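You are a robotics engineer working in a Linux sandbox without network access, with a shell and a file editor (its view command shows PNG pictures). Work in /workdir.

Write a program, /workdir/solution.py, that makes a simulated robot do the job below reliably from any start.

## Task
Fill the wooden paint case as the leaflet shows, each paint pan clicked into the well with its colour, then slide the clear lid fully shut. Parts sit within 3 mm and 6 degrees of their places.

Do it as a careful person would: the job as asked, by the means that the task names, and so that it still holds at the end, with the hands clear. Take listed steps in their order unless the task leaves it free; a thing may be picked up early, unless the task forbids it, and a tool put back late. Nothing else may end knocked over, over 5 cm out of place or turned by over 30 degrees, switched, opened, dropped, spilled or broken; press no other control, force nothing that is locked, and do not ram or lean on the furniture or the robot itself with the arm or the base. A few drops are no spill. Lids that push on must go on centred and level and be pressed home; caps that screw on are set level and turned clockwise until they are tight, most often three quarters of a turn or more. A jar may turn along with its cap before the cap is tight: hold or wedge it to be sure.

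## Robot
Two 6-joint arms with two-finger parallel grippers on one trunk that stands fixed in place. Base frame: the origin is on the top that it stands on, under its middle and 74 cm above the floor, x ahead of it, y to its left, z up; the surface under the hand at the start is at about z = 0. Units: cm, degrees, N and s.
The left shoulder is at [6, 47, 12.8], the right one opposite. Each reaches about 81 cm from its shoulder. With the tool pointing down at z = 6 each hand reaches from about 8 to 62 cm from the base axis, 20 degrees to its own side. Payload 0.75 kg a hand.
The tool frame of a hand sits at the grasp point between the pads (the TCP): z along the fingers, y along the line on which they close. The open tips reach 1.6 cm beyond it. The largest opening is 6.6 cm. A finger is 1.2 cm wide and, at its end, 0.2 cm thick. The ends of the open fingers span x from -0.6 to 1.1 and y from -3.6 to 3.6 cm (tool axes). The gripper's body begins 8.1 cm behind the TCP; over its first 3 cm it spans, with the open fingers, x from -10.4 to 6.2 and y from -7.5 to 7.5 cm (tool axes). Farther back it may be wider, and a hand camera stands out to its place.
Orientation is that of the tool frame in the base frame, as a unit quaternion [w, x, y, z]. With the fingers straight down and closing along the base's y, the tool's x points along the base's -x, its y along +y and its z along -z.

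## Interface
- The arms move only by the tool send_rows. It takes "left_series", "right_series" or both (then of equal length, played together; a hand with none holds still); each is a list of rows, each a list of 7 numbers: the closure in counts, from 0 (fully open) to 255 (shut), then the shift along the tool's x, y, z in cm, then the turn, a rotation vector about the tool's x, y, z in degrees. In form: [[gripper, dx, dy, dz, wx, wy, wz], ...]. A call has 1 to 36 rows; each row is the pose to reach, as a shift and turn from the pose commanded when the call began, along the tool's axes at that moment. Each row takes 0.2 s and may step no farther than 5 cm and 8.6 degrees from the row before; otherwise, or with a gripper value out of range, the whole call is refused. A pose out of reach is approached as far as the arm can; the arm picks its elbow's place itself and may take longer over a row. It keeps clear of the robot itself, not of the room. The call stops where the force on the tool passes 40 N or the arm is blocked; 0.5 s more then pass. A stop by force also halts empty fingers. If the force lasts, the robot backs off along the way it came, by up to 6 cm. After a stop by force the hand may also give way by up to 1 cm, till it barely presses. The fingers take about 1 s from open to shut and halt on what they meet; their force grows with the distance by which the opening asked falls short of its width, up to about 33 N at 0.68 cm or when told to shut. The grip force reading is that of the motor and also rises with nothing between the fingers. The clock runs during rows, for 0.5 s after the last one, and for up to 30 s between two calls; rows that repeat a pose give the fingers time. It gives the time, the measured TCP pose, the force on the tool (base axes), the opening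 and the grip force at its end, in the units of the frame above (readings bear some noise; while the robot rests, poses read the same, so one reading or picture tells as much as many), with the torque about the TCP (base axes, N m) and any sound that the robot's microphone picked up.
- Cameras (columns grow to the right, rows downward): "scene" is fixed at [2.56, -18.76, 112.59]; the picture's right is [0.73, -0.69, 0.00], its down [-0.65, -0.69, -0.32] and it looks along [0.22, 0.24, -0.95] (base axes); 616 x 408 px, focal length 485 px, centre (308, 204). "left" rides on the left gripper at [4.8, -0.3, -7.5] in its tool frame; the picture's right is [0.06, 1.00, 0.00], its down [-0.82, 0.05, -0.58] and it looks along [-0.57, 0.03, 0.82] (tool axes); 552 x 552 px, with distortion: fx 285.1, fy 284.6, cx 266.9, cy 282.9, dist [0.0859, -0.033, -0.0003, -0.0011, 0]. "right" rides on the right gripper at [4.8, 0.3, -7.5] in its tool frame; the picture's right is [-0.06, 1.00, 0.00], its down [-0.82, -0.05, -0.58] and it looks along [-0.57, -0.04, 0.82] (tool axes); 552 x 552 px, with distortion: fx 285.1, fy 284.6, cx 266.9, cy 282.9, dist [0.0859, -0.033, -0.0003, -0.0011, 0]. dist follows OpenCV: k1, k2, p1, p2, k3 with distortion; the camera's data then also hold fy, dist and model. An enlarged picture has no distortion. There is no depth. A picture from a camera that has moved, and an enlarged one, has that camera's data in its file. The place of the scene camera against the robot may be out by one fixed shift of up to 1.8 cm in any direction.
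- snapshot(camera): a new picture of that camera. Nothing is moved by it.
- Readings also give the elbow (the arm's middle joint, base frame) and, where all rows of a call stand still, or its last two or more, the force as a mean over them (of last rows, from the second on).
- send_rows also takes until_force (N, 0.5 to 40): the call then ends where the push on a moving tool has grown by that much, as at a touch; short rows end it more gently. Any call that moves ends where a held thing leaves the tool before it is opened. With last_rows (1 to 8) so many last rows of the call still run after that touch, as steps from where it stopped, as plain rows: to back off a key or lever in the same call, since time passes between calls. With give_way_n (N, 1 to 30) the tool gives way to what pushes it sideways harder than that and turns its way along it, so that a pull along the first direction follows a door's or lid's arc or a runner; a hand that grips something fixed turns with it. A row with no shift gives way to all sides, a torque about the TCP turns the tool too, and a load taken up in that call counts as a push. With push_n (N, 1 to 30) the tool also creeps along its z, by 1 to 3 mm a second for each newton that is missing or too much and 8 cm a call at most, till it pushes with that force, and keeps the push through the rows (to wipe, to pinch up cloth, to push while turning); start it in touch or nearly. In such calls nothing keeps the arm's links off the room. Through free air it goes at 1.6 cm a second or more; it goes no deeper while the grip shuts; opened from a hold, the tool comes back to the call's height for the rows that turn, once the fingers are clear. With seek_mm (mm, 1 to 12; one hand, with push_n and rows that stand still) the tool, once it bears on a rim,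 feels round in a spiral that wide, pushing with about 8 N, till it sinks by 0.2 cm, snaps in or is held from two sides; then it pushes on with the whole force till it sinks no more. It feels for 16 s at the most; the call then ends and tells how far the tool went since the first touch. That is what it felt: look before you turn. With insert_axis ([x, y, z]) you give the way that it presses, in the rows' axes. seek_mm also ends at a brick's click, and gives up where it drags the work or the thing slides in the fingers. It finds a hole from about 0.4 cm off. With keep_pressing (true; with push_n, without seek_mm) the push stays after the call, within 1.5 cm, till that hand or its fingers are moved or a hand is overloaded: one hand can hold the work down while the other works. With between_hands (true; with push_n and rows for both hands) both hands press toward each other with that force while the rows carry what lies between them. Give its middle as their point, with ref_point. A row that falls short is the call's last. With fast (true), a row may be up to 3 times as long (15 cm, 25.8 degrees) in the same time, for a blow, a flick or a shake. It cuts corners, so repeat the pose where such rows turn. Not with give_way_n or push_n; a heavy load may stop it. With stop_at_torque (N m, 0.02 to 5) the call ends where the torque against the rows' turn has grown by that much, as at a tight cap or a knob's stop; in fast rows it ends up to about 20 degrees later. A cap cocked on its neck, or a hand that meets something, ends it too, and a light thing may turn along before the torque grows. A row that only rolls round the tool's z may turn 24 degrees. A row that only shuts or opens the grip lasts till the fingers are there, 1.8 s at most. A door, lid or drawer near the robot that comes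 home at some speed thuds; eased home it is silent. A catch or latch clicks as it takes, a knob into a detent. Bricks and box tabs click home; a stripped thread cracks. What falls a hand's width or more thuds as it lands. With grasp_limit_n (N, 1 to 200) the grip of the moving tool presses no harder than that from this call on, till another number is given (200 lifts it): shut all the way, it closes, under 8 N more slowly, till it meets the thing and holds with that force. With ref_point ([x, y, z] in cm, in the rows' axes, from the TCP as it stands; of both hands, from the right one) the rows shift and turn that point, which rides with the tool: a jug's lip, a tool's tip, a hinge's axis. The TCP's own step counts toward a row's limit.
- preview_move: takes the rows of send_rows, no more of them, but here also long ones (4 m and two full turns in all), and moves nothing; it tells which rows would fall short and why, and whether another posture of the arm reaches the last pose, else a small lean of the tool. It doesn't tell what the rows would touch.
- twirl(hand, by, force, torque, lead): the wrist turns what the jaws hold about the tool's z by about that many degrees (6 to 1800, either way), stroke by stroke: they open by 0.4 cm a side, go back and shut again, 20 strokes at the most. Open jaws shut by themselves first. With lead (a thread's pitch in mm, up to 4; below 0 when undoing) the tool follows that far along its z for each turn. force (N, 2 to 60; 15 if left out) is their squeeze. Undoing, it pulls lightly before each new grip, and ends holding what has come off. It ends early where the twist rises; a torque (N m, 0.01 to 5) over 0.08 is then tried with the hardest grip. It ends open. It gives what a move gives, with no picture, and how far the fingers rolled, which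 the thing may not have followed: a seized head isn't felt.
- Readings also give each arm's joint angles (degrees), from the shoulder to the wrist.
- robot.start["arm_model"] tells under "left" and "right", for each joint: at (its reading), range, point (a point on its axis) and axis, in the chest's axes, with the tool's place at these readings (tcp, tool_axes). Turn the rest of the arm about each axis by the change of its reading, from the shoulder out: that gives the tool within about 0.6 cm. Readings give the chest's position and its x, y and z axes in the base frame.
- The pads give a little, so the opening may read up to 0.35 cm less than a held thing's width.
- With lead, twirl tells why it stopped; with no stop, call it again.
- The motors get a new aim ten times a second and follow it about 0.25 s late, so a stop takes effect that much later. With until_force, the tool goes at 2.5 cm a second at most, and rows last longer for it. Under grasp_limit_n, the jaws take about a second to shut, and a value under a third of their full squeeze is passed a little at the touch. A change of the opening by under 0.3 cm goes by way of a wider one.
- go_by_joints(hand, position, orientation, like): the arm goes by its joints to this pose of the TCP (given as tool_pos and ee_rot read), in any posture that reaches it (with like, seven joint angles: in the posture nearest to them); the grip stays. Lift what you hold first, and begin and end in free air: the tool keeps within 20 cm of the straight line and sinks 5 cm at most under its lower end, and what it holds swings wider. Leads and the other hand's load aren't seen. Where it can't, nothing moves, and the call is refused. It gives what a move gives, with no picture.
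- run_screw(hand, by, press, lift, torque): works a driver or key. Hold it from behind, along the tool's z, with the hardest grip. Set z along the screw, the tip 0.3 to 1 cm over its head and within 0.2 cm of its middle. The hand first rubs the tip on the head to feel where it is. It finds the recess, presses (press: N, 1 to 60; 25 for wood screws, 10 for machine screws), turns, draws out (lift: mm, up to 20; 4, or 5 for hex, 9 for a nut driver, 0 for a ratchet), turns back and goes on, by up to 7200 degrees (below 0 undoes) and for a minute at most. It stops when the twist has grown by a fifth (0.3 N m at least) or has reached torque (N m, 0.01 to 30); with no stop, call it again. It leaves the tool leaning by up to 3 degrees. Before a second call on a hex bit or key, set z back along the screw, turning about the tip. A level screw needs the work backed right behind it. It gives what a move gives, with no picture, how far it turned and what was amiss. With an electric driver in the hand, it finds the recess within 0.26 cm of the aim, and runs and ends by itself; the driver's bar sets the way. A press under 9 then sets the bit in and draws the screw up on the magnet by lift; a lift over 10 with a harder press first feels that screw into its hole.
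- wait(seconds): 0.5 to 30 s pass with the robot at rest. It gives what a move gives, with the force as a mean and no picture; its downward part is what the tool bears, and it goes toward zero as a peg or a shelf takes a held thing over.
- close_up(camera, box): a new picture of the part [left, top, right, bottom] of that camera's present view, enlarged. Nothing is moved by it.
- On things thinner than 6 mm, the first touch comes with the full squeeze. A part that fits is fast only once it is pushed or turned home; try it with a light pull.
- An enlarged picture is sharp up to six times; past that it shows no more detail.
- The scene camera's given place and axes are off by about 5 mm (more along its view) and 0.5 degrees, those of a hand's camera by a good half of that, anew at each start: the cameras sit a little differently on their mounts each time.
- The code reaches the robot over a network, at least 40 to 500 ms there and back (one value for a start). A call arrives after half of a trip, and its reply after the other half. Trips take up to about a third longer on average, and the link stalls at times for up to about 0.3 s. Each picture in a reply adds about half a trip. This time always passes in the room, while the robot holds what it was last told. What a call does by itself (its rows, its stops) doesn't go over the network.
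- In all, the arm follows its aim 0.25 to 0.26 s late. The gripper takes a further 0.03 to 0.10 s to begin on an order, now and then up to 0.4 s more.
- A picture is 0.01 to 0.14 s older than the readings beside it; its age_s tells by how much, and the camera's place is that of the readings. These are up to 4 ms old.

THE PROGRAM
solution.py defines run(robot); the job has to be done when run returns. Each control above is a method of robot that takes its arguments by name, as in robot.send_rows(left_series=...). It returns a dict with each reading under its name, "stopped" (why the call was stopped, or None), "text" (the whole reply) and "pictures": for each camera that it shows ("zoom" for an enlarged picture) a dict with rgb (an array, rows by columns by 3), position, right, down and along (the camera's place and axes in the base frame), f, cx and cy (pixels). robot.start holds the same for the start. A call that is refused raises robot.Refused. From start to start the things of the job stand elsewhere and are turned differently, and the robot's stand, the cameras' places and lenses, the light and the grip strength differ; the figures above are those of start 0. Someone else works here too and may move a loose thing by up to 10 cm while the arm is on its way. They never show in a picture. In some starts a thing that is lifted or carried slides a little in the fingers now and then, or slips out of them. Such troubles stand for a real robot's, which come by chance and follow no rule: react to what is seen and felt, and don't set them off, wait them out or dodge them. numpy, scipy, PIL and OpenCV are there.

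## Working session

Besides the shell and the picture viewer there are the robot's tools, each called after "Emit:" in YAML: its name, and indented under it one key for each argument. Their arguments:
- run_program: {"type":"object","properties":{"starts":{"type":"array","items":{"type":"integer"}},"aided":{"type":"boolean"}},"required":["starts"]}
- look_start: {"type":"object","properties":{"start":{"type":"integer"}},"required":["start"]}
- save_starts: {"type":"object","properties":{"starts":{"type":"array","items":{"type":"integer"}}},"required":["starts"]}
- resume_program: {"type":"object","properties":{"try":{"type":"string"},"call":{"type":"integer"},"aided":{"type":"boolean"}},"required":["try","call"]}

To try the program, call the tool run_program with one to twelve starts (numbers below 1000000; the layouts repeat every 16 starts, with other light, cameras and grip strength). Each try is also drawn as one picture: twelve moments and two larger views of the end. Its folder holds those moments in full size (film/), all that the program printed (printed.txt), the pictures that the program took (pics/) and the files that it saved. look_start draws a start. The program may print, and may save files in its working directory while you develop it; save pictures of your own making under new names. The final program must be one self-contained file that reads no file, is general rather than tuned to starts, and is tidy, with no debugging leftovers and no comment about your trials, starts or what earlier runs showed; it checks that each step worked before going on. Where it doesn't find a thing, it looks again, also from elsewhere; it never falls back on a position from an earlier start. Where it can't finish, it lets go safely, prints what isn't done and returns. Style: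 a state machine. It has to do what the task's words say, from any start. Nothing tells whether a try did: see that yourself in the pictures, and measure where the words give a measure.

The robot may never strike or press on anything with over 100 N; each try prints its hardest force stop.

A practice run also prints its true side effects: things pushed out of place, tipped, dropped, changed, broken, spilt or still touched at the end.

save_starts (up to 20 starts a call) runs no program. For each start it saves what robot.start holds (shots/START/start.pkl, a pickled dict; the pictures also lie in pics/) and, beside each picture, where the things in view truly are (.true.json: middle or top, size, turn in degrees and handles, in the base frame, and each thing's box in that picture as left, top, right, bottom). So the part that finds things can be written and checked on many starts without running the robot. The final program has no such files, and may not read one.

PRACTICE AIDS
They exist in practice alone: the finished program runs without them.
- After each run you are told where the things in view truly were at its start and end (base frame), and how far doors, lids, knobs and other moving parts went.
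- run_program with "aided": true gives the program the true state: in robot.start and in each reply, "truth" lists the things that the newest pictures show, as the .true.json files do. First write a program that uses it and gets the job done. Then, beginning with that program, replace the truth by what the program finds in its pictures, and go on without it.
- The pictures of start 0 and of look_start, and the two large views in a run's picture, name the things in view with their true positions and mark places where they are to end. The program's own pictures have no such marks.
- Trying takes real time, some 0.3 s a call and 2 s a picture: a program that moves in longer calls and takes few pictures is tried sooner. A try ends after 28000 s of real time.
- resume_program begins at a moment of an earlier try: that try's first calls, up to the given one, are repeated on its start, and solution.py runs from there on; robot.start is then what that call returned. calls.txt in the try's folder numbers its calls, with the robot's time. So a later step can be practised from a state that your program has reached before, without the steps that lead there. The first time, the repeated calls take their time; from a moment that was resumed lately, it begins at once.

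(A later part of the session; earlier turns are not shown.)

```bash
cd /workdir && ls dev runs shots && cat dev/build.sh dev/spy.py dev/go.py dev/ed.py dev/sh.sh dev/lib.py dev/t_plan.py
```

```text
dev:
build.sh
ed.py
ex0.py
ex1.py
ex2.py
ex3.py
ex4.py
fitarm.py
fitcase.py
go.py
lib.py
mont.py
sh.sh
spy.py
t1.py
t_cal.py
t_cal2.py
t_cal3.py
t_case.py
t_f.py
t_find.py
t_fing.py
t_geo.py
t_geo2.py
t_leaf.py
t_leaf2.py
t_map.py
t_pal.py
t_parts.py
t_plan.py
t_pole.py
util.py

runs:
002_start0
003_start7
004_start7
005_start7
006_start12
007_start12
008_start10
008_start4
008_start9
009_start4
010_start4
011_start4
012_start4
013_start4
014_start4
015_start1
016_start0
016_start1
016_start12
016_start13
016_start14
016_start7

shots:
0
1
10
11
12
13
14
15
2
3
4
5
6
7
8
9
#!/bin/bash
# usage: build.sh [dev files...]  -> solution.py ; no args: final build (strips #dev lines)
cd /workdir
if [ $# -eq 0 ]; then cat src/*.py | grep -v '#dev$' > solution.py; else cat src/*.py "$@" > solution.py; fi
python3 -c "import ast;ast.parse(open('solution.py').read())"


import pickle, time, traceback, os
np.set_printoptions(suppress=True,linewidth=220,precision=2)
NOW=[0,0]
def log(*a): print('%.0f/%d'%tuple(NOW),*a)
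class Spy:
    def __init__(s,robot): s.r=robot; s.start=robot.start; s.Refused=robot.Refused; s.truth={}; s.note(robot.start); s.last=robot.start
    def note(s,r):
        for t in r.get('truth',[]) or []: s.truth[t['name']]=t
    def __getattr__(s,n):
        def f(**kw):
            r=getattr(s.r,n)(**kw); s.note(r); NOW[1]+=1
            if 'time_s' in r: NOW[0]=r['time_s']; s.last=r
            extra=[l[:200] for l in r['text'].split('\n') if l and not l.startswith(('time_s','left_','right_','chest','left joints allow','right joints allow','stops so far','taken')) and 'times; it has' not in l]
            if extra: log('   >>',extra)
            return r
        return f
SHOTS=[]; CHECK={}
_view_init=View.__init__
def _init(self,arm,picture):
    _view_init(self,arm,picture); SHOTS.append(dict(side=arm.side,q=arm.q.copy(),width=arm.width,picture=picture,call=NOW[1],cal=arm.cal.copy(),balance=arm.balance,mount=arm.mount,shoulder=arm.shoulder))
View.__init__=_init
def freeze(o,job):
    if isinstance(o,Arm): return ('@arm',o.side)
    if isinstance(o,Solid): return ('@solid',o.points,o.planes)
    if isinstance(o,View): return None
    if hasattr(o,'_fields'): return ('@nt',type(o).__name__,[freeze(x,job) for x in o])
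    if isinstance(o,(list,tuple,set)): return type(o)(freeze(x,job) for x in o)
    if isinstance(o,dict): return {k:freeze(v,job) for k,v in o.items()}
    if isinstance(o,np.ndarray): return o.copy()
    if callable(o): return ('@state',o.__name__)
    return o
def thaw(o,job):
    if isinstance(o,tuple) and o and isinstance(o[0],str) and o[0].startswith('@'):
        if o[0]=='@arm': return job.arms[o[1]=='right']
        if o[0]=='@solid': return Solid(o[1],o[2])
        if o[0]=='@state': return getattr(job,o[1])
        return globals()[o[1]](*[thaw(x,job) for x in o[2]])
    if isinstance(o,(list,tuple,set)): return type(o)(thaw(x,job) for x in o)
    if isinstance(o,dict): return {k:thaw(v,job) for k,v in o.items()}
    return o
def checkpoint(job,state):
    pick=lambda o,skip: freeze({k:v for k,v in vars(o).items() if k not in skip},job)
    CHECK[NOW[1]]=dict(state=state,arms=[pick(a,('robot',)) for a in job.arms],scene=pick(job.scene,('arms',)),job=pick(job,('arms','scene','robot')))
def restore(cls,robot,run,call):
    c=pickle.load(open(f'/workdir/runs/{run}/check.pkl','rb'))[call]; NOW[1]=call
    real=getattr(robot,'start',None); robot.start=pickle.load(open('/workdir/shots/4/start.pkl','rb'))
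    job=cls(robot); robot.start=real
    for a,d in zip(job.arms,c['arms']): vars(a).update({k:v for k,v in thaw(d,job).items() if k!='last_view'})
    vars(job.scene).update(thaw(c['scene'],job)); vars(job).update(thaw(c['job'],job))
    return job,getattr(job,c['state'])
def dump(**kw):
    pickle.dump(dict(shots=SHOTS,**kw),open('log.pkl','wb')); pickle.dump(CHECK,open('check.pkl','wb'))
LONG=dict(palette='mixing palette',brush='paint brush',eraser='eraser',lid='clear sliding lid',case='wooden paint case',**{c:c+' paint pan' for c in PAINT})
def tr(job,name,shoot=True):
    r=job.arm.robot
    if not r.truth: return
    if shoot: r.snapshot(camera=job.arm.side)
    t=r.truth.get(LONG[name]); c=r.truth['wooden paint case']
    if t: log('   truth',name,apply(inv(flat(*c['centre'][:2],c['yaw'])),t['centre'])-(PARTS[name].seat[:3,3]*(1,1,0)),'yaw',wrap(t['yaw']-c['yaw'],PARTS[name].period),'tilt',t['tilt'],t['foot_top_z'],'case',c['centre'],c['yaw'],c['tilt'])
def main(robot,cls,resume=None):
    robot=Spy(robot)
    if resume: job,state=restore(cls,robot,*resume)
    else: job=cls(robot); state=job.wake
    try: job.run(state)
    except Exception: traceback.print_exc(file=__import__('sys').stdout)
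    dump(); print(' '*1500)
def run(robot): main(robot,Job)
def edit(p,*pairs):
    p='/workdir/src/'+p if '/' not in p else p
    s=open(p).read()
    for a,b in zip(pairs[::2],pairs[1::2]):
        assert s.count(a)==1,(p,s.count(a),a); s=s.replace(a,b)
    open(p,'w').write(s)
show () 
{ 
    awk -v a="$2" -v b="$3" '{split($1,t,"/"); if(t[2]!="") c=t[2]+0; if(c>=a&&c<=b) print}' runs/$1/printed.txt | cut -c1-200
}
import sys,glob,pickle,time
exec(''.join(open(f).read() for f in sorted(glob.glob('/workdir/src/*.py'))))
np.set_printoptions(suppress=True,linewidth=220,precision=2)
sys.path.insert(0,'/workdir/dev')
from mont import mont
class FakeRobot:
    def __init__(s,start): s.start=start
def draw(view,edges,T,img=None,col=(0,255,0),scale=1,covers=(),allpts=False):
    if img is None:
        img=cv2.resize((np.clip(view.rgb,0,1)*255).astype(np.uint8)[:,:,::-1].copy(),None,fx=scale,fy=scale,interpolation=cv2.INTER_CUBIC)
    P=apply(T,edges[:,:3]); 
    if not allpts: P=P[view.sees(P,covers)]
    for u in (view.project(P)+.5)*scale-.5:
        if np.abs(u).max()<5000: cv2.circle(img,(int(round(u[0])),int(round(u[1]))),1 if scale>1 else 0,col,-1)
    return img
def mkview(a,q,w,p):
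    a.q=q; a.width=w; return View(a,p)
def table_balance(pics):
    r=[]
    for p in pics:
        px=p['rgb'][:240:3,::3].reshape(-1,3).astype(float); v=px.max(1); s=1-px.min(1)/np.maximum(v,1)
        k=(v>110)&(v<250)&(s<.38); r.append(px[k]/px[k][:,1:2])
    m=np.median(np.concatenate(r),0); return TABLE_TINT/m
def allviews():
    D=pickle.load(open('/workdir/tmp/D.pkl','rb'))
    for st,d in D.items():
        L=d['L']; arms={s:Arm(FakeRobot(L['start']),s) for s in('left','right')}
        for s,a in arms.items(): a.cal=d['cal'][s]; a.balance=table_balance([x[4] for x in L['shots'] if x[0]==s and x[1]=='survey'])
        tr={n:flat(*(np.array(t['centre'][:2])+d['shift']),t['yaw']) for n,t in L['truth'].items()}
        for s,tag,q,w,p in L['shots']: yield st,tag,mkview(arms[s],q,w,p),tr
def rect(v,T,z,xr,yr,res=40,grid=True):
    xs=np.arange(xr[0],xr[1],1/res); ys=np.arange(yr[1],yr[0],-1/res); X,Y=np.meshgrid(xs,ys)
    uv=v.project(apply(T,np.c_[X.ravel(),Y.ravel(),np.full(X.size,z)])).astype(np.float32)
    im=(np.clip(cv2.remap(v.rgb,uv[:,0].reshape(X.shape),uv[:,1].reshape(X.shape),cv2.INTER_CUBIC),0,1)*255).astype(np.uint8)[:,:,::-1].copy()
    if grid:
        for x in range(int(np.ceil(xr[0])),int(xr[1])+1):
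            cv2.putText(im,str(x),(int((x-xr[0])*res)-6,12),0,.4,(0,0,255),1)
            for y in range(int(np.ceil(yr[0])),int(yr[1])+1): cv2.circle(im,(int((x-xr[0])*res),int((yr[1]-y)*res)),1,(0,0,255),-1)
        for y in range(int(np.ceil(yr[0])),int(yr[1])+1): cv2.putText(im,str(y),(0,int((yr[1]-y)*res)+4),0,.4,(0,0,255),1)
    return im

LONG=dict(palette='mixing palette',brush='paint brush',eraser='eraser',lid='clear sliding lid',case='wooden paint case',leaflet='leaflet',carton='taped stock carton',**{c:c+' paint pan' for c in PAINT})
class shots:
    def __init__(s,run):
        s.d={x['call']:x for x in pickle.load(open(f'/workdir/runs/{run}/log.pkl','rb'))['shots']}; s.st=pickle.load(open('/workdir/shots/4/start.pkl','rb'))
    def __iter__(s): return iter(s.d)
    def __getitem__(s,k):
        x=s.d[k]; a=Arm(FakeRobot(s.st),x['side']); a.cal=x['cal']; a.balance=x['balance']; a.mount=x['mount']; a.shoulder=x['shoulder']; a.last_view=None
        return mkview(a,x['q'],x['width'],x['picture'])
def log(*a): pass
def tile(ims,cols,path='/workdir/tmp/a.png',scale=1):
    ims=list(ims)+[np.zeros_like(ims[0])]*(-len(ims)%cols)
    cv2.imwrite(path,cv2.resize(np.vstack([np.hstack(ims[i:i+cols]) for i in range(0,len(ims),cols)]),None,fx=scale,fy=scale,interpolation=cv2.INTER_AREA))
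exec(open('/workdir/dev/lib.py').read())
import json
def log(*a): pass
def layout(s):
    T={}
    for f in glob.glob(f'/workdir/shots/{s}/**/*.true.json',recursive=True):
        d=json.load(open(f)); d=d if isinstance(d,list) else d.get('things',d)
        for t in d: T[t['name']]=flat(*t['centre'][:2],t['yaw'])
    st=pickle.load(open(f'/workdir/shots/{s}/start.pkl','rb')); arms=[Arm(FakeRobot(st),x) for x in('left','right')]
    for a in arms: a.q=a.joints(tool_down((28,47*a.sign,24)))
    sc=Scene(arms); sc.case=T[LONG['case']]; sc.fixtures.append(LEAFLET.at(T.get('leaflet',flat(72,21,-90))))
    sc.fixtures.append(CARTON.at(T.get(LONG['carton'],flat(T['leaflet'][0,3]+2.5 if 'leaflet' in T else 63,-45,-88))@flat(0,0,90)).grown(.7))
    sc.loose={n:T[LONG[n]] for n in PARTS if LONG[n] in T}; return sc
if __name__=='__main__':
  for s in (map(int,sys.argv[1:]) if sys.argv[1:] else range(16)):
    sc=layout(s); out=[]; t0=time.time()
    for n in PARTS:
        if n in sc.loose:
            t=time.time()
            if not sc.can_place(n):
                p=sc.plan_drag(n); out.append('DRAG '+(f'{p.arm.side[0]}{p.pitch} {untwist(inv(p.hold))[:2].round(0)} {untwist(p.spot)[[0,1,5]].round(0)} {p.cost:.1f}' if p else 'NONE')+f' {time.time()-t:.0f}s')
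                if p: sc.case=p.spot
            p=sc.plan(n,sc.loose[n]) or sc.plan_relay(n,sc.loose[n])
            if p:
                out.append(f'{n[:3]} {p.arm.side[0]}{p.pitch} w{p.width} {p.cost:.1f}'+(f' RELAY{untwist(p.spot)[[0,1,5]].round(0)} {time.time()-t:.0f}s' if p.spot is not None else ''))
                if n=='lid':
                    if p.spot is not None: p=sc.plan(n,p.spot)
                    del sc.loose[n]; a=p.arm; h=sc.arms[a.side=='left']
                    a.q=a.joints(raised(sc.case@LID_ENTRY@flat(1.5,0)@inv(p.hold),2.2))
                    ko=[x.grown(2.0) for x in a.solids(a.joints(sc.case@LID_ENTRY@flat(-7.5,0)@inv(p.hold)))]
                    mouth=apply(sc.case, corners((4, 9, 14, 19), (-8, 0, 8), (GROOVE_FLOOR,)))
                    g=sc.viewpoint(h,mouth,ko)
                    out.append('view '+('' if g is None else 'p%.0f '%(180-tilt_of(g)))+('NONE' if g is None else '%.2f d%.0f'%(h.last_view.from_joints(h.joints(g)).sees(mouth,a.solids(a.q)).mean(),norm(h.camera(h.joints(g))[:3,3]-mouth.mean(0)))))
            else: out.append(n[:3]+' NONE')
            sc.loose.pop(n,0)
        sc.filled.append(n)
    print(s,' | '.join(out),round(time.time()-t0,1))
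```

```bash
cd /workdir && source dev/sh.sh && grep -n "STATE insert palette" runs/016_start*/printed.txt | head -20; awk '/STATE carry palette/,/STATE choose palette/' runs/016_start7/printed.txt | cut -c1-200 | head -60;  awk '/STATE carry eraser/,/STATE choose eraser/' runs/016_start0/printed.txt | cut -c1-200 | head -90
```

```text
runs/016_start0/printed.txt:225:364/259 STATE insert palette
runs/016_start1/printed.txt:200:361/234 STATE insert palette
runs/016_start1/printed.txt:216:376/249 STATE insert palette
runs/016_start1/printed.txt:260:421/283 STATE insert palette
runs/016_start12/printed.txt:202:371/235 STATE insert palette
runs/016_start13/printed.txt:215:407/252 STATE insert palette
runs/016_start14/printed.txt:202:377/239 STATE insert palette
runs/016_start7/printed.txt:220:361/256 STATE insert palette
335/239 STATE carry palette
338/240    >> ['stopped in row 10 (right hand): the held thing left the tool; the commanded pose is now the measured one']
Trouble: the right arm was stopped on its way.
338/240 STATE recover palette
342/244 STATE choose palette
356/254 STATE carry palette
361/256 held [ 0.    0.    0.07 -0.12 -0.06  0.15] 0.9 75
361/256 case (array([ 0.15, -0.13, -0.01,  0.  ,  0.02, -0.03]), np.float64(0.97), 115)
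361/256 STATE insert palette
363/258 held [ 0.01  0.    0.01 -0.03 -0.33 -0.01] 0.96 80
363/258    lower [-0.03  0.05  1.3   0.06 -0.02  0.06] -2.7
364/259    lower [ 0.1   0.04  0.9  -0.03  0.06 -0.01] -3.1
365/260    lower [ 0.14  0.09  0.79  0.06 -0.03 -0.07] 0.4
366/261    lower [-0.01 -0.01  0.38 -0.66  0.23 -0.01] -1.6
366/262    lower [-0.06 -0.06  0.03 -0.91  0.48  0.05] -2.0
366/262 left 0.13480701055405656 [-0.06 -0.06  0.13 -0.91  0.48  0.05]
368/263 STATE check palette
369/265 case (array([ 0.01,  0.02, -0.02, -0.23, -0.03, -0.11]), np.float64(0.89), 476)
369/266    truth palette [ 0.1 -0.1  2.5] yaw 0.0 tilt 0 [1.7, 3.2] case [24.0, 4.0, 2.2] -90.0 0
369/266 seated palette [ 0.06 -0.06 -0.03 -0.09  0.42  0.14] 0.98 176
369/266 STATE choose palette
384/276 STATE carry eraser
392/279 held [-0.11 -0.    0.13 -0.05  0.87  0.37] 1.0 44
392/279 case (array([-0.02, -0.04, -0.01,  0.25, -0.04, -0.05]), np.float64(0.83), 83)
392/279 STATE insert eraser
394/281 held [-0.02  0.01  0.03  0.46  0.24  0.05] 1.0 44
394/281    lower [ 0.04 -0.09  1.36 -0.42  0.46  0.22] -0.6
395/282    lower [-0.01 -0.02  0.97  0.45  0.46 -0.37] -0.7
396/283    lower [ 0.05 -0.13  0.77  0.13  0.43 -0.04] 0.8
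397/284    lower [ 0.03 -0.11  0.48  0.38  0.68 -0.09] 0.5
398/285    lower [ 0.04 -0.12  0.48  0.38  0.68 -0.09] 4.6
399/286    lower [ 0.04 -0.12  0.48  0.38  0.68 -0.09] 8.9
399/286 left 0.5798381942902923 [ 0.04 -0.12  0.58  0.38  0.68 -0.09]
Trouble: the eraser does not go down into its place.
399/286 STATE recover eraser
403/290 STATE carry eraser
413/293 held [ 0.01 -0.01 -0.3  -0.11 -0.01 -0.23] 1.0 45
413/293 case (array([-0.03,  0.  , -0.02,  0.02,  0.14, -0.04]), np.float64(0.86), 147)
413/293 STATE insert eraser
415/295 held [-0.01 -0.    0.01 -0.28  0.11 -0.  ] 1.0 45
415/295    lower [0.02 0.1  1.28 0.23 0.27 0.23] 0.1
416/296    lower [-0.06  0.04  0.85  0.27  0.53 -0.29] -1.0
417/297    lower [-0.07  0.01  0.56  0.27  0.89  0.  ] -1.4
418/298    lower [ 0.16 -0.02  0.45  0.27  0.41  0.14] 1.2
419/299    lower [ 0.19 -0.04  0.42  0.27  0.39 -0.02] 4.5
420/300    lower [ 0.18 -0.05  0.42  0.28  0.71 -0.14] 6.7
420/300 left 0.5170523703299129 [ 0.18 -0.05  0.52  0.28  0.71 -0.14]
Trouble: the eraser does not go down into its place.
420/300 STATE recover eraser
424/304 STATE put_aside eraser
424/304 STATE set_down eraser
430/306 held [ 0.03  0.   -0.07  0.27  0.01 -0.06] 1.0 45
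432/307    lower [0.01 0.04 0.94 0.02 0.02 0.11] -0.2
433/308    lower [-0.05  0.    0.54  0.09  0.46 -0.21] -2.0
434/309    lower [ 0.1  -0.08  0.33 -0.12  0.25  0.34] -1.0
434/310    lower [ 0.13 -0.06  0.3   0.14  0.14  0.02] 3.3
437/313    truth eraser [ 8.19 -0.03  0.8 ] yaw -88.0 tilt 0 [0.0, 1.5] case [37.6, 20.8, 2.2] 89.0 0
437/313 STATE choose eraser
447/321 STATE carry eraser
453/323 held [-0.07 -0.01  0.    0.11  1.07 -0.25] 1.0 43
453/323 case (array([ 0.02,  0.02, -0.03,  0.03, -0.05,  0.07]), np.float64(0.8), 142)
453/323 STATE insert eraser
455/325 held [-0.    0.    0.01 -0.5   0.46  0.33] 1.0 45
455/325    lower [-0.05 -0.03  1.4   0.67  0.48  0.04] 0.9
456/326    lower [ 0.01 -0.05  1.09  0.23  0.79  0.06] 0.6
457/327    lower [0.12 0.01 0.8  0.39 0.8  0.13] 0.4
458/328    lower [-0.02  0.07  0.48  0.72  1.12  0.05] 1.6
459/329    lower [-0.02 -0.    0.04  0.89  1.44 -0.03] -1.6
459/329 left 0.1354896972514065 [-0.02 -0.    0.14  0.89  1.44 -0.03]
460/330 STATE check eraser
462/332 case (array([-0.04,  0.03, -0.02,  0.07, -0.03,  0.01]), np.float64(0.9), 410)
462/333    truth eraser [-0.11  0.03  2.5 ] yaw -1.0 tilt 0 [1.7, 3.2] case [37.6, 20.8, 2.2] 89.0 0
462/333 seated eraser [-0.07 -0.03 -0.03  0.06 -0.11 -0.79] 1.0 58
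462/333 STATE choose eraser
```

```bash
cd /workdir && cp -r src tmp/src_v2 && time python3 dev/t_plan.py 2>&1 | cut -c1-420
```

```text
0 red l0 w3.2 0.1 | ora l-24 w3.2 2.1 | yel l-12 w3.2 2.5 | gre l0 w3.2 0.0 | blu l0 w3.2 0.0 | pur l0 w3.2 0.3 | pal l0 w0.3 0.3 | era l12 w2.0 3.4 | bru l0 w1.2 0.2 | lid r0 w1.6 0.5 RELAY[24. -4.  0.] 0s | view p48 1.00 d28 1.8
1 red l0 w3.2 0.7 | ora l0 w3.2 0.3 | yel l0 w3.2 1.7 | gre l12 w3.2 1.4 | blu r0 w3.2 1.1 | pur l0 w3.2 0.4 | pal r-35 w0.3 3.5 | era r0 w2.0 2.5 | bru r0 w1.2 0.4 | DRAG l0 [0. 8.] [ 28.  -1. -65.] 0.2 1s | lid r0 w1.6 0.3 | view p36 1.00 d23 2.9
2 red l0 w3.2 0.2 | yel l0 w3.2 1.7 | gre l0 w3.2 0.1 | blu l-12 w3.2 1.1 | pur l0 w3.2 0.3 | pal r-35 w0.3 5.3 | era r0 w2.0 0.7 RELAY[20.  0.  0.] 0s | bru l0 w1.2 0.5 | lid r0 w1.6 0.6 RELAY[ 24. -16. 135.] 0s | view p36 1.00 d28 1.9
3 red l0 w3.2 0.8 | ora l0 w3.2 0.3 | gre l0 w3.2 0.1 | blu l-12 w3.2 1.4 | pur l0 w3.2 0.3 | pal r0 w0.3 0.3 | era r0 w2.0 1.6 | bru l0 w1.2 0.8 | lid r0 w1.6 0.6 | view p24 0.92 d19 1.2
4 red l12 w3.2 1.3 | ora l0 w3.2 0.3 | yel l0 w3.2 1.6 | gre l0 w3.2 0.1 | blu l0 w3.2 0.0 | pur l0 w3.2 0.3 | pal r0 w0.3 0.4 | era r0 w2.0 1.7 | bru r12 w1.2 1.7 | lid r0 w1.6 0.5 | view p24 0.92 d19 1.2
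5 red l12 w3.2 1.3 | ora l0 w3.2 0.3 | yel l0 w3.2 1.6 | gre l0 w3.2 0.2 | pur l0 w3.2 0.3 | pal r0 w0.3 0.1 | era r0 w2.0 1.6 | bru l0 w1.2 2.1 | lid r0 w1.6 0.6 | view p24 0.92 d19 1.1
6 red l12 w3.2 1.1 | ora l0 w3.2 0.5 | yel l0 w3.2 1.6 | gre l0 w3.2 0.1 | blu l0 w3.2 0.0 | pur l0 w3.2 0.3 | pal r0 w0.3 0.6 | era r0 w2.0 1.5 | bru r12 w1.2 3.0 | lid r0 w1.6 0.3 | view p24 1.00 d23 1.1
7 red l0 w3.2 0.2 | ora l0 w3.2 0.8 | yel l0 w3.2 1.9 | gre l0 w3.2 0.1 | blu r12 w3.2 1.2 | pur l0 w3.2 0.3 | pal r0 w0.3 0.4 | era r24 w2.0 5.6 | bru l12 w1.2 1.8 | lid r0 w1.6 0.3 | view p24 0.92 d23 1.4
8 red l0 w3.2 1.3 | ora l0 w3.2 0.4 | yel l0 w3.2 1.7 | gre l0 w3.2 0.3 | blu l0 w3.2 0.1 | pur l0 w3.2 0.2 | pal r0 w0.3 0.6 | era r0 w2.0 1.8 | bru l-12 w1.2 2.1 | lid r0 w1.6 0.6 | view p36 0.92 d19 1.2
9 red l12 w3.2 1.4 | ora l12 w3.2 1.1 | yel l0 w3.2 1.6 | gre l0 w3.2 0.8 | blu l0 w3.2 0.0 | pur l0 w3.2 0.3 | pal r0 w0.3 0.1 | era r0 w2.0 1.5 | bru l0 w1.2 0.5 | lid r0 w1.6 0.5 | view p24 1.00 d23 1.1
10 red l12 w3.2 2.0 | ora l12 w3.2 1.1 | yel l0 w3.2 1.6 | gre l12 w3.2 1.0 | blu l0 w3.2 0.0 | pur l0 w3.2 0.3 | pal r0 w0.3 2.3 | era r0 w2.0 1.5 | bru l0 w1.2 0.2 | lid r0 w1.6 0.3 | view p24 0.92 d19 1.5
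11 red l12 w3.2 1.3 | ora l0 w3.2 1.2 | yel l0 w3.2 1.6 | gre l0 w3.2 0.1 | blu l0 w3.2 0.0 | pur l0 w3.2 0.3 | pal r0 w0.3 1.0 | bru l0 w1.2 0.5 | lid r0 w1.6 0.4 | view p24 0.92 d19 1.1
12 red l12 w3.2 1.2 | ora l0 w3.2 0.3 | yel l0 w3.2 1.6 | gre l0 w3.2 0.1 | blu l-12 w3.2 2.4 | pur l0 w3.2 0.3 | pal r0 w0.3 0.6 | era r0 w2.0 1.6 | bru r12 w1.2 4.5 | lid r12 w1.6 1.3 | view p24 0.92 d19 1.8
13 red l0 w3.2 0.1 | ora l0 w3.2 0.3 | yel l0 w3.2 1.6 | gre l0 w3.2 0.0 | pur l12 w3.2 1.3 | pal l12 w0.3 4.4 | era l-24 w4.2 7.2 | bru l0 w1.2 0.5 | DRAG l0 [0. 8.] [ 27.  11. -79.] 0.2 2s | lid r0 w1.6 0.6 | view p24 1.00 d28 3.1
14 red l35 w3.2 3.4 | ora r12 w3.2 1.3 | yel l12 w3.2 2.5 | gre l24 w3.2 2.7 | blu l12 w3.2 1.3 | pur l0 w3.2 0.9 | pal r0 w0.3 0.4 | era r0 w2.0 1.8 | bru r0 w1.2 0.2 | DRAG r0 [ 0. -8.] [ 37.  -6. -90.] 0.2 0s | lid r12 w1.6 1.2 | view p36 0.92 d19 2.1
15 red l12 w3.2 1.1 | ora l0 w3.2 0.3 | yel l0 w3.2 1.6 | gre l0 w3.2 0.0 | blu l0 w3.2 0.1 | pur l0 w3.2 0.3 | pal r0 w0.3 0.2 | era l24 w2.0 5.1 | bru l0 w1.2 0.4 | lid r0 w1.6 0.3 | view p24 0.92 d19 1.4
real	0m27.384s
user	0m26.242s
sys	0m0.454s
```

```bash
cd /workdir && cat dev/t_map.py && python3 dev/t_map.py 1 2 7 12 13 14 15 0 6 2>&1 | tail -3
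```

```text
exec(open('/workdir/dev/t_plan.py').read().split("if __name__")[0])
def plot(sc,title=''):
    S=5; im=np.full((80*S,130*S,3),255,np.uint8)
    px=lambda P:np.c_[(65-P[:,1])*S,(75-P[:,0])*S].astype(np.int32)
    def poly(s,c): cv2.polylines(im,[cv2.convexHull(px(s.points))],True,c,1)
    for s in sc.fixtures: poly(s,(0,0,0))
    for s in CASE_WALLS[:3]: poly(s.at(sc.case),(0,100,200))
    poly(CASE_WALLS[3].at(sc.case),(0,200,0))
    for n,T in sc.loose.items():
        for s in PARTS[n].solids: poly(s.at(T),(200,0,0))
        cv2.putText(im,n[:3],tuple(map(int,px(T[None,:3,3])[0])),0,.4,(0,0,255))
    cv2.putText(im,title,(5,20),0,.7,(0,0,0)); return im
if __name__=='__main__':
    ims=[]
    for s in map(int,sys.argv[1:]):
        sc=layout(s); ims.append(plot(sc,str(s))); print(s,{n:untwist(T)[[0,1,5]].round(0).tolist() for n,T in sc.loose.items()},untwist(sc.case))
    tile(ims,2)
15 {'red': [41.0, 26.0, -42.0], 'orange': [24.0, 24.0, -150.0], 'yellow': [35.0, 24.0, 134.0], 'green': [13.0, 8.0, 101.0], 'blue': [25.0, 41.0, -178.0], 'purple': [48.0, 32.0, 148.0], 'palette': [19.0, -25.0, -160.0], 'eraser': [9.0, -6.0, 43.0], 'brush': [21.0, 7.0, -86.0], 'lid': [37.0, -22.0, -94.0]} [ 33.7   4.    0.   -0.   -0.  -91. ]
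0 {'red': [20.0, 34.0, 61.0], 'orange': [17.0, 41.0, 179.0], 'yellow': [58.0, 33.0, 155.0], 'green': [24.0, 24.0, -110.0], 'blue': [37.0, 39.0, -159.0], 'purple': [16.0, 21.0, -42.0], 'palette': [28.0, 1.0, 92.0], 'eraser': [12.0, -13.0, -67.0], 'brush': [16.0, 4.0, 91.0], 'lid': [34.0, -30.0, 77.0]} [37.6 20.8  0.   0.   0.  89. ]
6 {'red': [31.0, 23.0, -62.0], 'orange': [17.0, 28.0, 74.0], 'yellow': [26.0, 36.0, 132.0], 'green': [21.0, 7.0, 175.0], 'blue': [10.0, 20.0, -158.0], 'purple': [3.0, 20.0, 4.0], 'palette': [10.0, -25.0, 69.0], 'eraser': [15.0, 5.0, 99.0], 'brush': [21.0, -16.0, -79.0], 'lid': [35.0, -27.0, -100.0]} [ 37.6   5.3   0.   -0.   -0.  -99. ]
```

View /workdir/tmp/a.png

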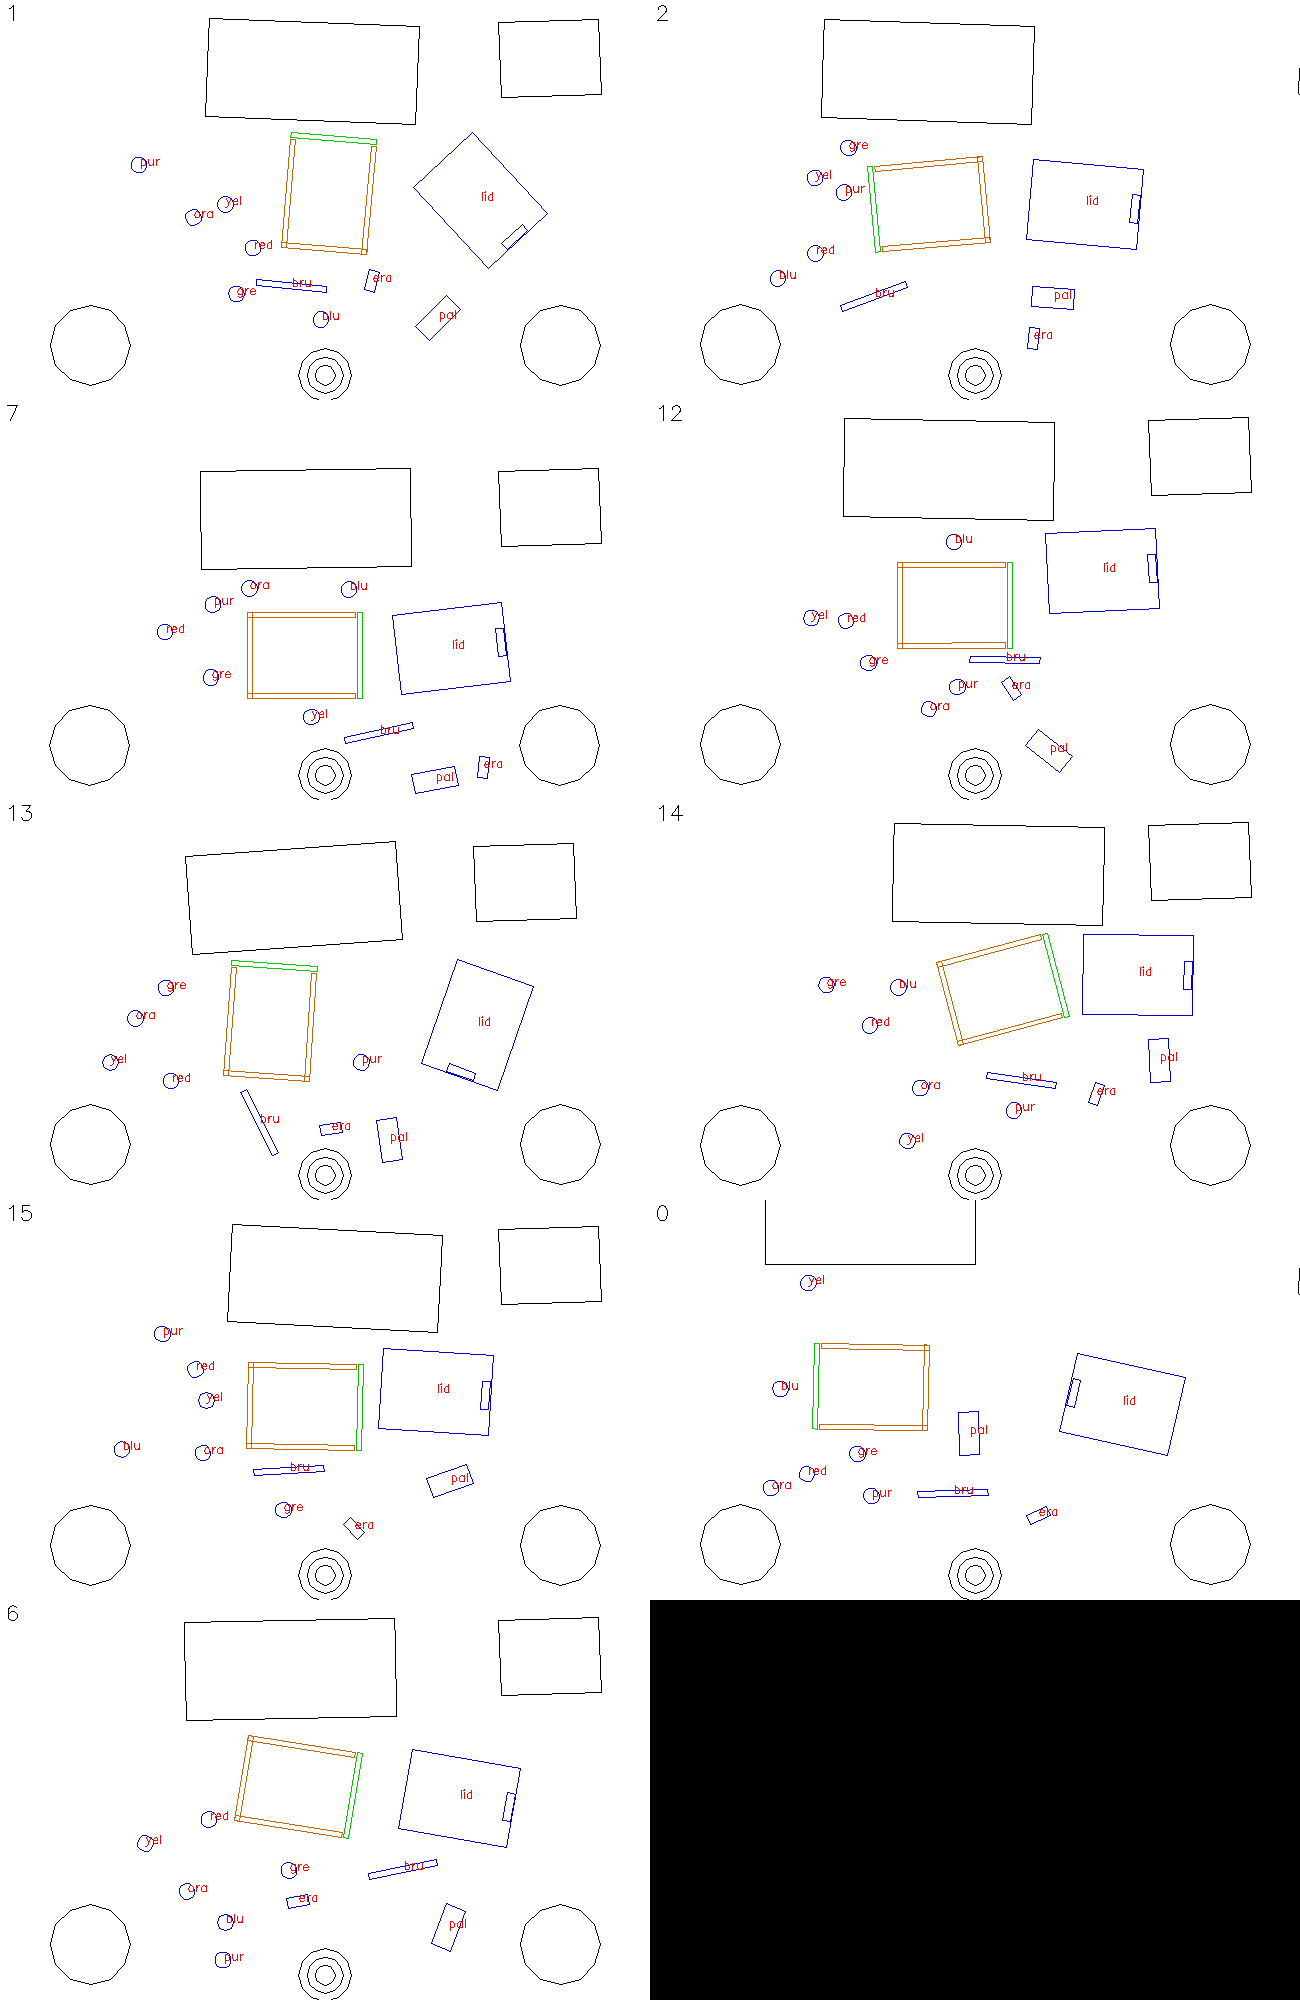

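```bash
cd /workdir && for s in 7 14 13; do echo == $s; awk '/STATE carry_lid/,0' runs/016_start$s/printed.txt | grep -v "watch case" | cut -c1-190 | head -48; done
```

```text
== 7
436/319 STATE carry_lid lid
436/320 held [ 0.01  0.   -0.26  0.4  -0.44  0.01] 0.96 88
438/322 held [ 0.    0.01 -0.05  0.14 -0.17  0.01] 0.98 90
442/323 STATE lay_lid lid
442/324    nose [12.65  0.09  5.66] knob [33.65  0.11  5.48] [0.26 0.49 0.06]
442/325    truth lid [22.9  -0.01  6.8 ] yaw -1.0 tilt 1 [5.6, 8.0] case [23.7, 3.5, 2.2] -89.0 0
444/327    nose [11.06 -0.03  3.89] knob [32.05 -0.15  4.36] [-0.44 -1.28 -0.34]
444/328    truth lid [21.3  -0.18  5.3 ] yaw -1.0 tilt 2 [3.8, 6.8] case [23.7, 3.5, 2.2] -89.0 0
446/330    nose [10.84  0.15  3.35] knob [31.83  0.03  3.74] [-0.17 -1.07 -0.33]
446/331    truth lid [21.1   0.02  4.7 ] yaw -1.0 tilt 1 [3.4, 6.1] case [23.7, 3.5, 2.2] -89.0 0
446/331 STATE enter_lid lid
448/333    nose [8.06 0.01 3.35] knob [29.06  0.03  3.39] [-0.34 -0.12  0.05]
448/334    truth lid [18.4  -0.13  4.5 ] yaw 0.0 tilt 0 [3.4, 5.6] case [23.7, 3.5, 2.2] -89.0 0
451/336    nose [ 3.43 -0.03  3.4 ] knob [24.43  0.01  3.3 ] [-0.23  0.28  0.1 ]
451/337    truth lid [13.8  -0.15  4.5 ] yaw 0.0 tilt 0 [3.4, 5.5] case [23.7, 3.5, 2.2] -89.0 0
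451/337 STATE shut_lid lid
463/342    truth lid [-0.1   0.09  4.5 ] yaw 0.0 tilt 0 [3.4, 5.5] case [23.7, 3.5, 2.2] -89.0 0
466/344 STATE check_lid lid
466/344 STATE inspect lid
468/346 case (array([ 0.02,  0.06, -0.02, -0.09,  0.06,  0.15]), np.float64(0.79), 351)
468/346 seated red [ 0.01 -0.02 -0.04 -0.45 -0.16  0.  ] 1.0 48
468/346 seated orange [ 0.02 -0.01 -0.05 -0.46 -0.35  0.  ] 1.0 48
468/346 seated yellow [ 0.01 -0.01 -0.04 -0.32 -0.36 -0.  ] 0.96 46
468/346 seated green [ 0.03 -0.02  0.02  0.03  0.02 -0.  ] 0.77 37
468/346 seated blue [-0.02  0.03  0.   -0.09 -0.18 -0.  ] 1.0 48
468/346 seated purple [ 0.02 -0.01 -0.06 -0.32 -0.75 -0.  ] 1.0 48
468/346 seated palette [ 0.05 -0.09 -0.09  0.45  0.22  0.06] 0.92 176
468/346 seated eraser [-0.02 -0.08 -0.04 -0.03  0.04 -0.04] 1.0 36
468/346 seated brush [ 0.09  0.05 -0.17 -0.17 -0.33  0.05] 0.85 75
468/346 seated lid [-0.06  0.11 -0.11  0.02  0.11  0.08] 0.99 377
468/346 STATE choose lid
468/346 STATE finish lid
The case is filled and its lid is shut.
                                                                                                                                                                                              
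== 14
466/305 STATE carry_lid lid
466/306 held [ 0.02 -0.02 -0.23  0.51 -0.58 -0.03] 0.97 89
468/308 held [ 0.    0.01 -0.08  0.32 -0.24 -0.  ] 0.95 88
473/309 STATE lay_lid lid
473/310    nose [12.92  0.17  5.53] knob [33.91  0.02  5.62] [-0.47 -0.24 -0.39]
473/311    truth lid [22.99 -0.08  6.7 ] yaw -1.0 tilt 1 [5.5, 7.9] case [36.5, -6.1, 2.2] -74.0 0
476/313    nose [10.89 -0.07  4.13] knob [31.89 -0.12  4.33] [-0.39 -0.55 -0.15]
476/314    truth lid [20.97 -0.23  5.4 ] yaw -1.0 tilt 0 [4.2, 6.5] case [36.5, -6.1, 2.2] -74.0 0
478/316    nose [10.94 -0.03  3.3 ] knob [31.94 -0.07  3.67] [-0.33 -1.02 -0.12]
478/317    truth lid [21.07 -0.25  4.7 ] yaw -1.0 tilt 1 [3.4, 5.9] case [36.5, -6.1, 2.2] -74.0 0
478/317 STATE enter_lid lid
481/319    nose [8.02 0.12 3.31] knob [29.02  0.08  3.47] [-0.23 -0.45 -0.09]
481/320    truth lid [18.21 -0.06  4.5 ] yaw -1.0 tilt 0 [3.4, 5.7] case [36.5, -6.1, 2.2] -74.0 0
485/322    nose [3.46 0.12 3.3 ] knob [24.46  0.08  3.31] [-0.07 -0.02 -0.12]
485/323    truth lid [13.65  0.    4.5 ] yaw 0.0 tilt 0 [3.4, 5.5] case [36.5, -6.1, 2.2] -74.0 0
485/323 STATE shut_lid lid
498/328    truth lid [-0.06  0.08  4.5 ] yaw 0.0 tilt 0 [3.4, 5.5] case [36.5, -6.1, 2.2] -74.0 0
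502/330 STATE check_lid lid
502/330 STATE inspect lid
504/332 case (array([ 0.22,  0.07, -0.05,  0.01, -0.02, -0.01]), np.float64(0.9), 457)
504/332 seated red [-0.01 -0.03 -0.03 -0.44  0.01 -0.  ] 1.0 48
504/332 seated orange [ 0.01 -0.03 -0.01 -0.26 -0.13  0.  ] 1.0 48
504/332 seated yellow [ 0.03 -0.04 -0.   -0.16 -0.09 -0.  ] 0.92 44
504/332 seated green [ 0.01 -0.02  0.04  0.18  0.01 -0.  ] 1.0 48
504/332 seated blue [ 0.01 -0.    0.03  0.15  0.08 -0.  ] 1.0 48
504/332 seated purple [ 0.02 -0.02 -0.02 -0.22 -0.29  0.  ] 1.0 48
504/332 seated palette [ 0.   -0.02 -0.06 -0.27  0.06  0.61] 0.92 154
504/332 seated eraser [ 0.05 -0.06 -0.03  0.04  0.09  0.37] 0.92 36
504/332 seated brush [ 0.2  -0.09 -0.02  0.01  0.07 -0.23] 0.8 69
504/332 seated lid [-0.05  0.14 -0.13  0.09 -0.29 -0.02] 0.97 426
504/332 STATE choose lid
504/332 STATE finish lid
The case is filled and its lid is shut.
                                                                                                                                                                                              
== 13
580/358 STATE carry_lid lid
580/359 held [ 0.02 -0.01 -0.11  0.25 -0.22 -0.08] 0.99 84
588/361 held [ 0.01  0.   -0.1   0.16 -0.43  0.01] 0.94 80
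592/362 STATE lay_lid lid
592/363    nose [12.93 -0.18  5.41] knob [33.93 -0.06  5.34] [-0.63  0.2   0.35]
592/364    truth lid [23.21 -0.18  6.5 ] yaw 0.0 tilt 1 [5.3, 7.7] case [26.4, 7.5, 2.2] -67.0 0
595/366    nose [10.99 -0.26  4.12] knob [31.98 -0.23  4.42] [-0.74 -0.82  0.07]
595/367    truth lid [21.34 -0.25  5.4 ] yaw 0.0 tilt 1 [4.1, 6.7] case [26.4, 7.5, 2.2] -67.0 0
597/369    nose [10.92  0.1   4.17] knob [31.91  0.13  4.44] [ 0.16 -0.74  0.08]
597/370    truth lid [21.23  0.01  5.5 ] yaw 0.0 tilt 1 [4.3, 6.6] case [26.4, 7.5, 2.2] -67.0 0
600/372    nose [10.91  0.11  3.36] knob [31.91  0.08  3.47] [ 0.06 -0.3  -0.1 ]
600/373    truth lid [21.23  0.01  4.6 ] yaw 0.0 tilt 1 [3.4, 5.8] case [26.4, 7.5, 2.2] -67.0 0
600/373 STATE enter_lid lid
603/375    nose [8.1  0.07 3.29] knob [29.1   0.04  3.55] [ 0.18 -0.7  -0.1 ]
603/376    truth lid [18.41  0.01  4.6 ] yaw 0.0 tilt 1 [3.4, 5.8] case [26.4, 7.5, 2.2] -67.0 0
607/378    nose [3.54 0.07 3.34] knob [24.54  0.06  3.24] [ 0.19  0.28 -0.04]
607/379    truth lid [13.93 -0.04  4.5 ] yaw 0.0 tilt 0 [3.4, 5.5] case [26.4, 7.5, 2.2] -67.0 0
607/379 STATE shut_lid lid
621/384    truth lid [-0.01  0.12  4.5 ] yaw 0.0 tilt 0 [3.4, 5.5] case [26.4, 7.5, 2.2] -67.0 0
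625/386 STATE check_lid lid
625/386 STATE inspect lid
627/388 case (array([ 0.08, -0.1 , -0.05,  0.06, -0.19, -0.02]), np.float64(0.88), 393)
627/388 seated red [ 0.02 -0.04 -0.   -0.35 -0.11 -0.  ] 1.0 48
627/388 seated orange [ 0.03 -0.03 -0.03 -0.43 -0.29  0.  ] 1.0 48
627/388 seated yellow [ 0.04 -0.02 -0.02 -0.28 -0.37  0.  ] 1.0 48
627/388 seated green [ 0.07 -0.05  0.04  0.2   0.26 -0.  ] 0.56 27
627/388 seated blue [ 0.02 -0.02  0.01 -0.14 -0.11 -0.  ] 1.0 48
627/388 seated purple [ 0.03 -0.01 -0.04 -0.21 -0.57  0.  ] 1.0 43
627/388 seated palette [ 0.04  0.08 -0.1   0.45  0.28  0.05] 0.85 153
627/388 seated eraser [ 0.1   0.07  0.   -0.01  0.02 -0.08] 1.0 12
627/388 seated brush [ 0.43 -0.08 -0.09 -0.15  0.25  0.02] 0.78 109
627/388 seated lid [-0.06  0.12 -0.1   0.04 -0.02 -0.02] 0.99 334
Trouble: the brush does not sit in its place.
627/388 STATE recover brush
631/391 STATE choose brush
631/391 STATE search brush
633/393 case (array([-0.12,  0.02,  0.04, -0.01, -0.07,  0.06]), np.float64(0.84), 437)
637/395 case (array([ 0.04, -0.  , -0.01,  0.19,  0.01,  0.1 ]), np.float64(0.86), 367)
645/398 case (array([ 0.04,  0.05,  0.02,  0.06, -0.19, -0.27]), np.float64(0.85), 408)
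656/402 case (array([-0.04,  0.02, -0.  ,  0.02, -0.09,  0.1 ]), np.float64(0.84), 368)
661/404 case (array([ 0.01, -0.01, -0.02,  0.16,  0.21,  0.24]), np.float64(0.75), 293)
669/407 case (array([-0.03,  0.01, -0.03,  0.13,  0.1 , -0.21]), np.float64(0.83), 414)
677/410 case (array([ 0.05, -0.11,  0.04,  0.17,  0.05, -0.1 ]), np.float64(0.85), 271)
680/412 case None
682/414 case None
686/416 case (array([ 0.12,  0.03, -0.06, -0.08, -0.19,  0.01]), np.float64(0.73), 466)
688/418 case (array([-0.07,  0.02,  0.04,  0.04,  0.03,  0.07]), np.float64(0.76), 378)
696/421 case (array([ 0.  , -0.01, -0.02,  0.11, -0.15,  0.02]), np.float64(0.86), 441)
```

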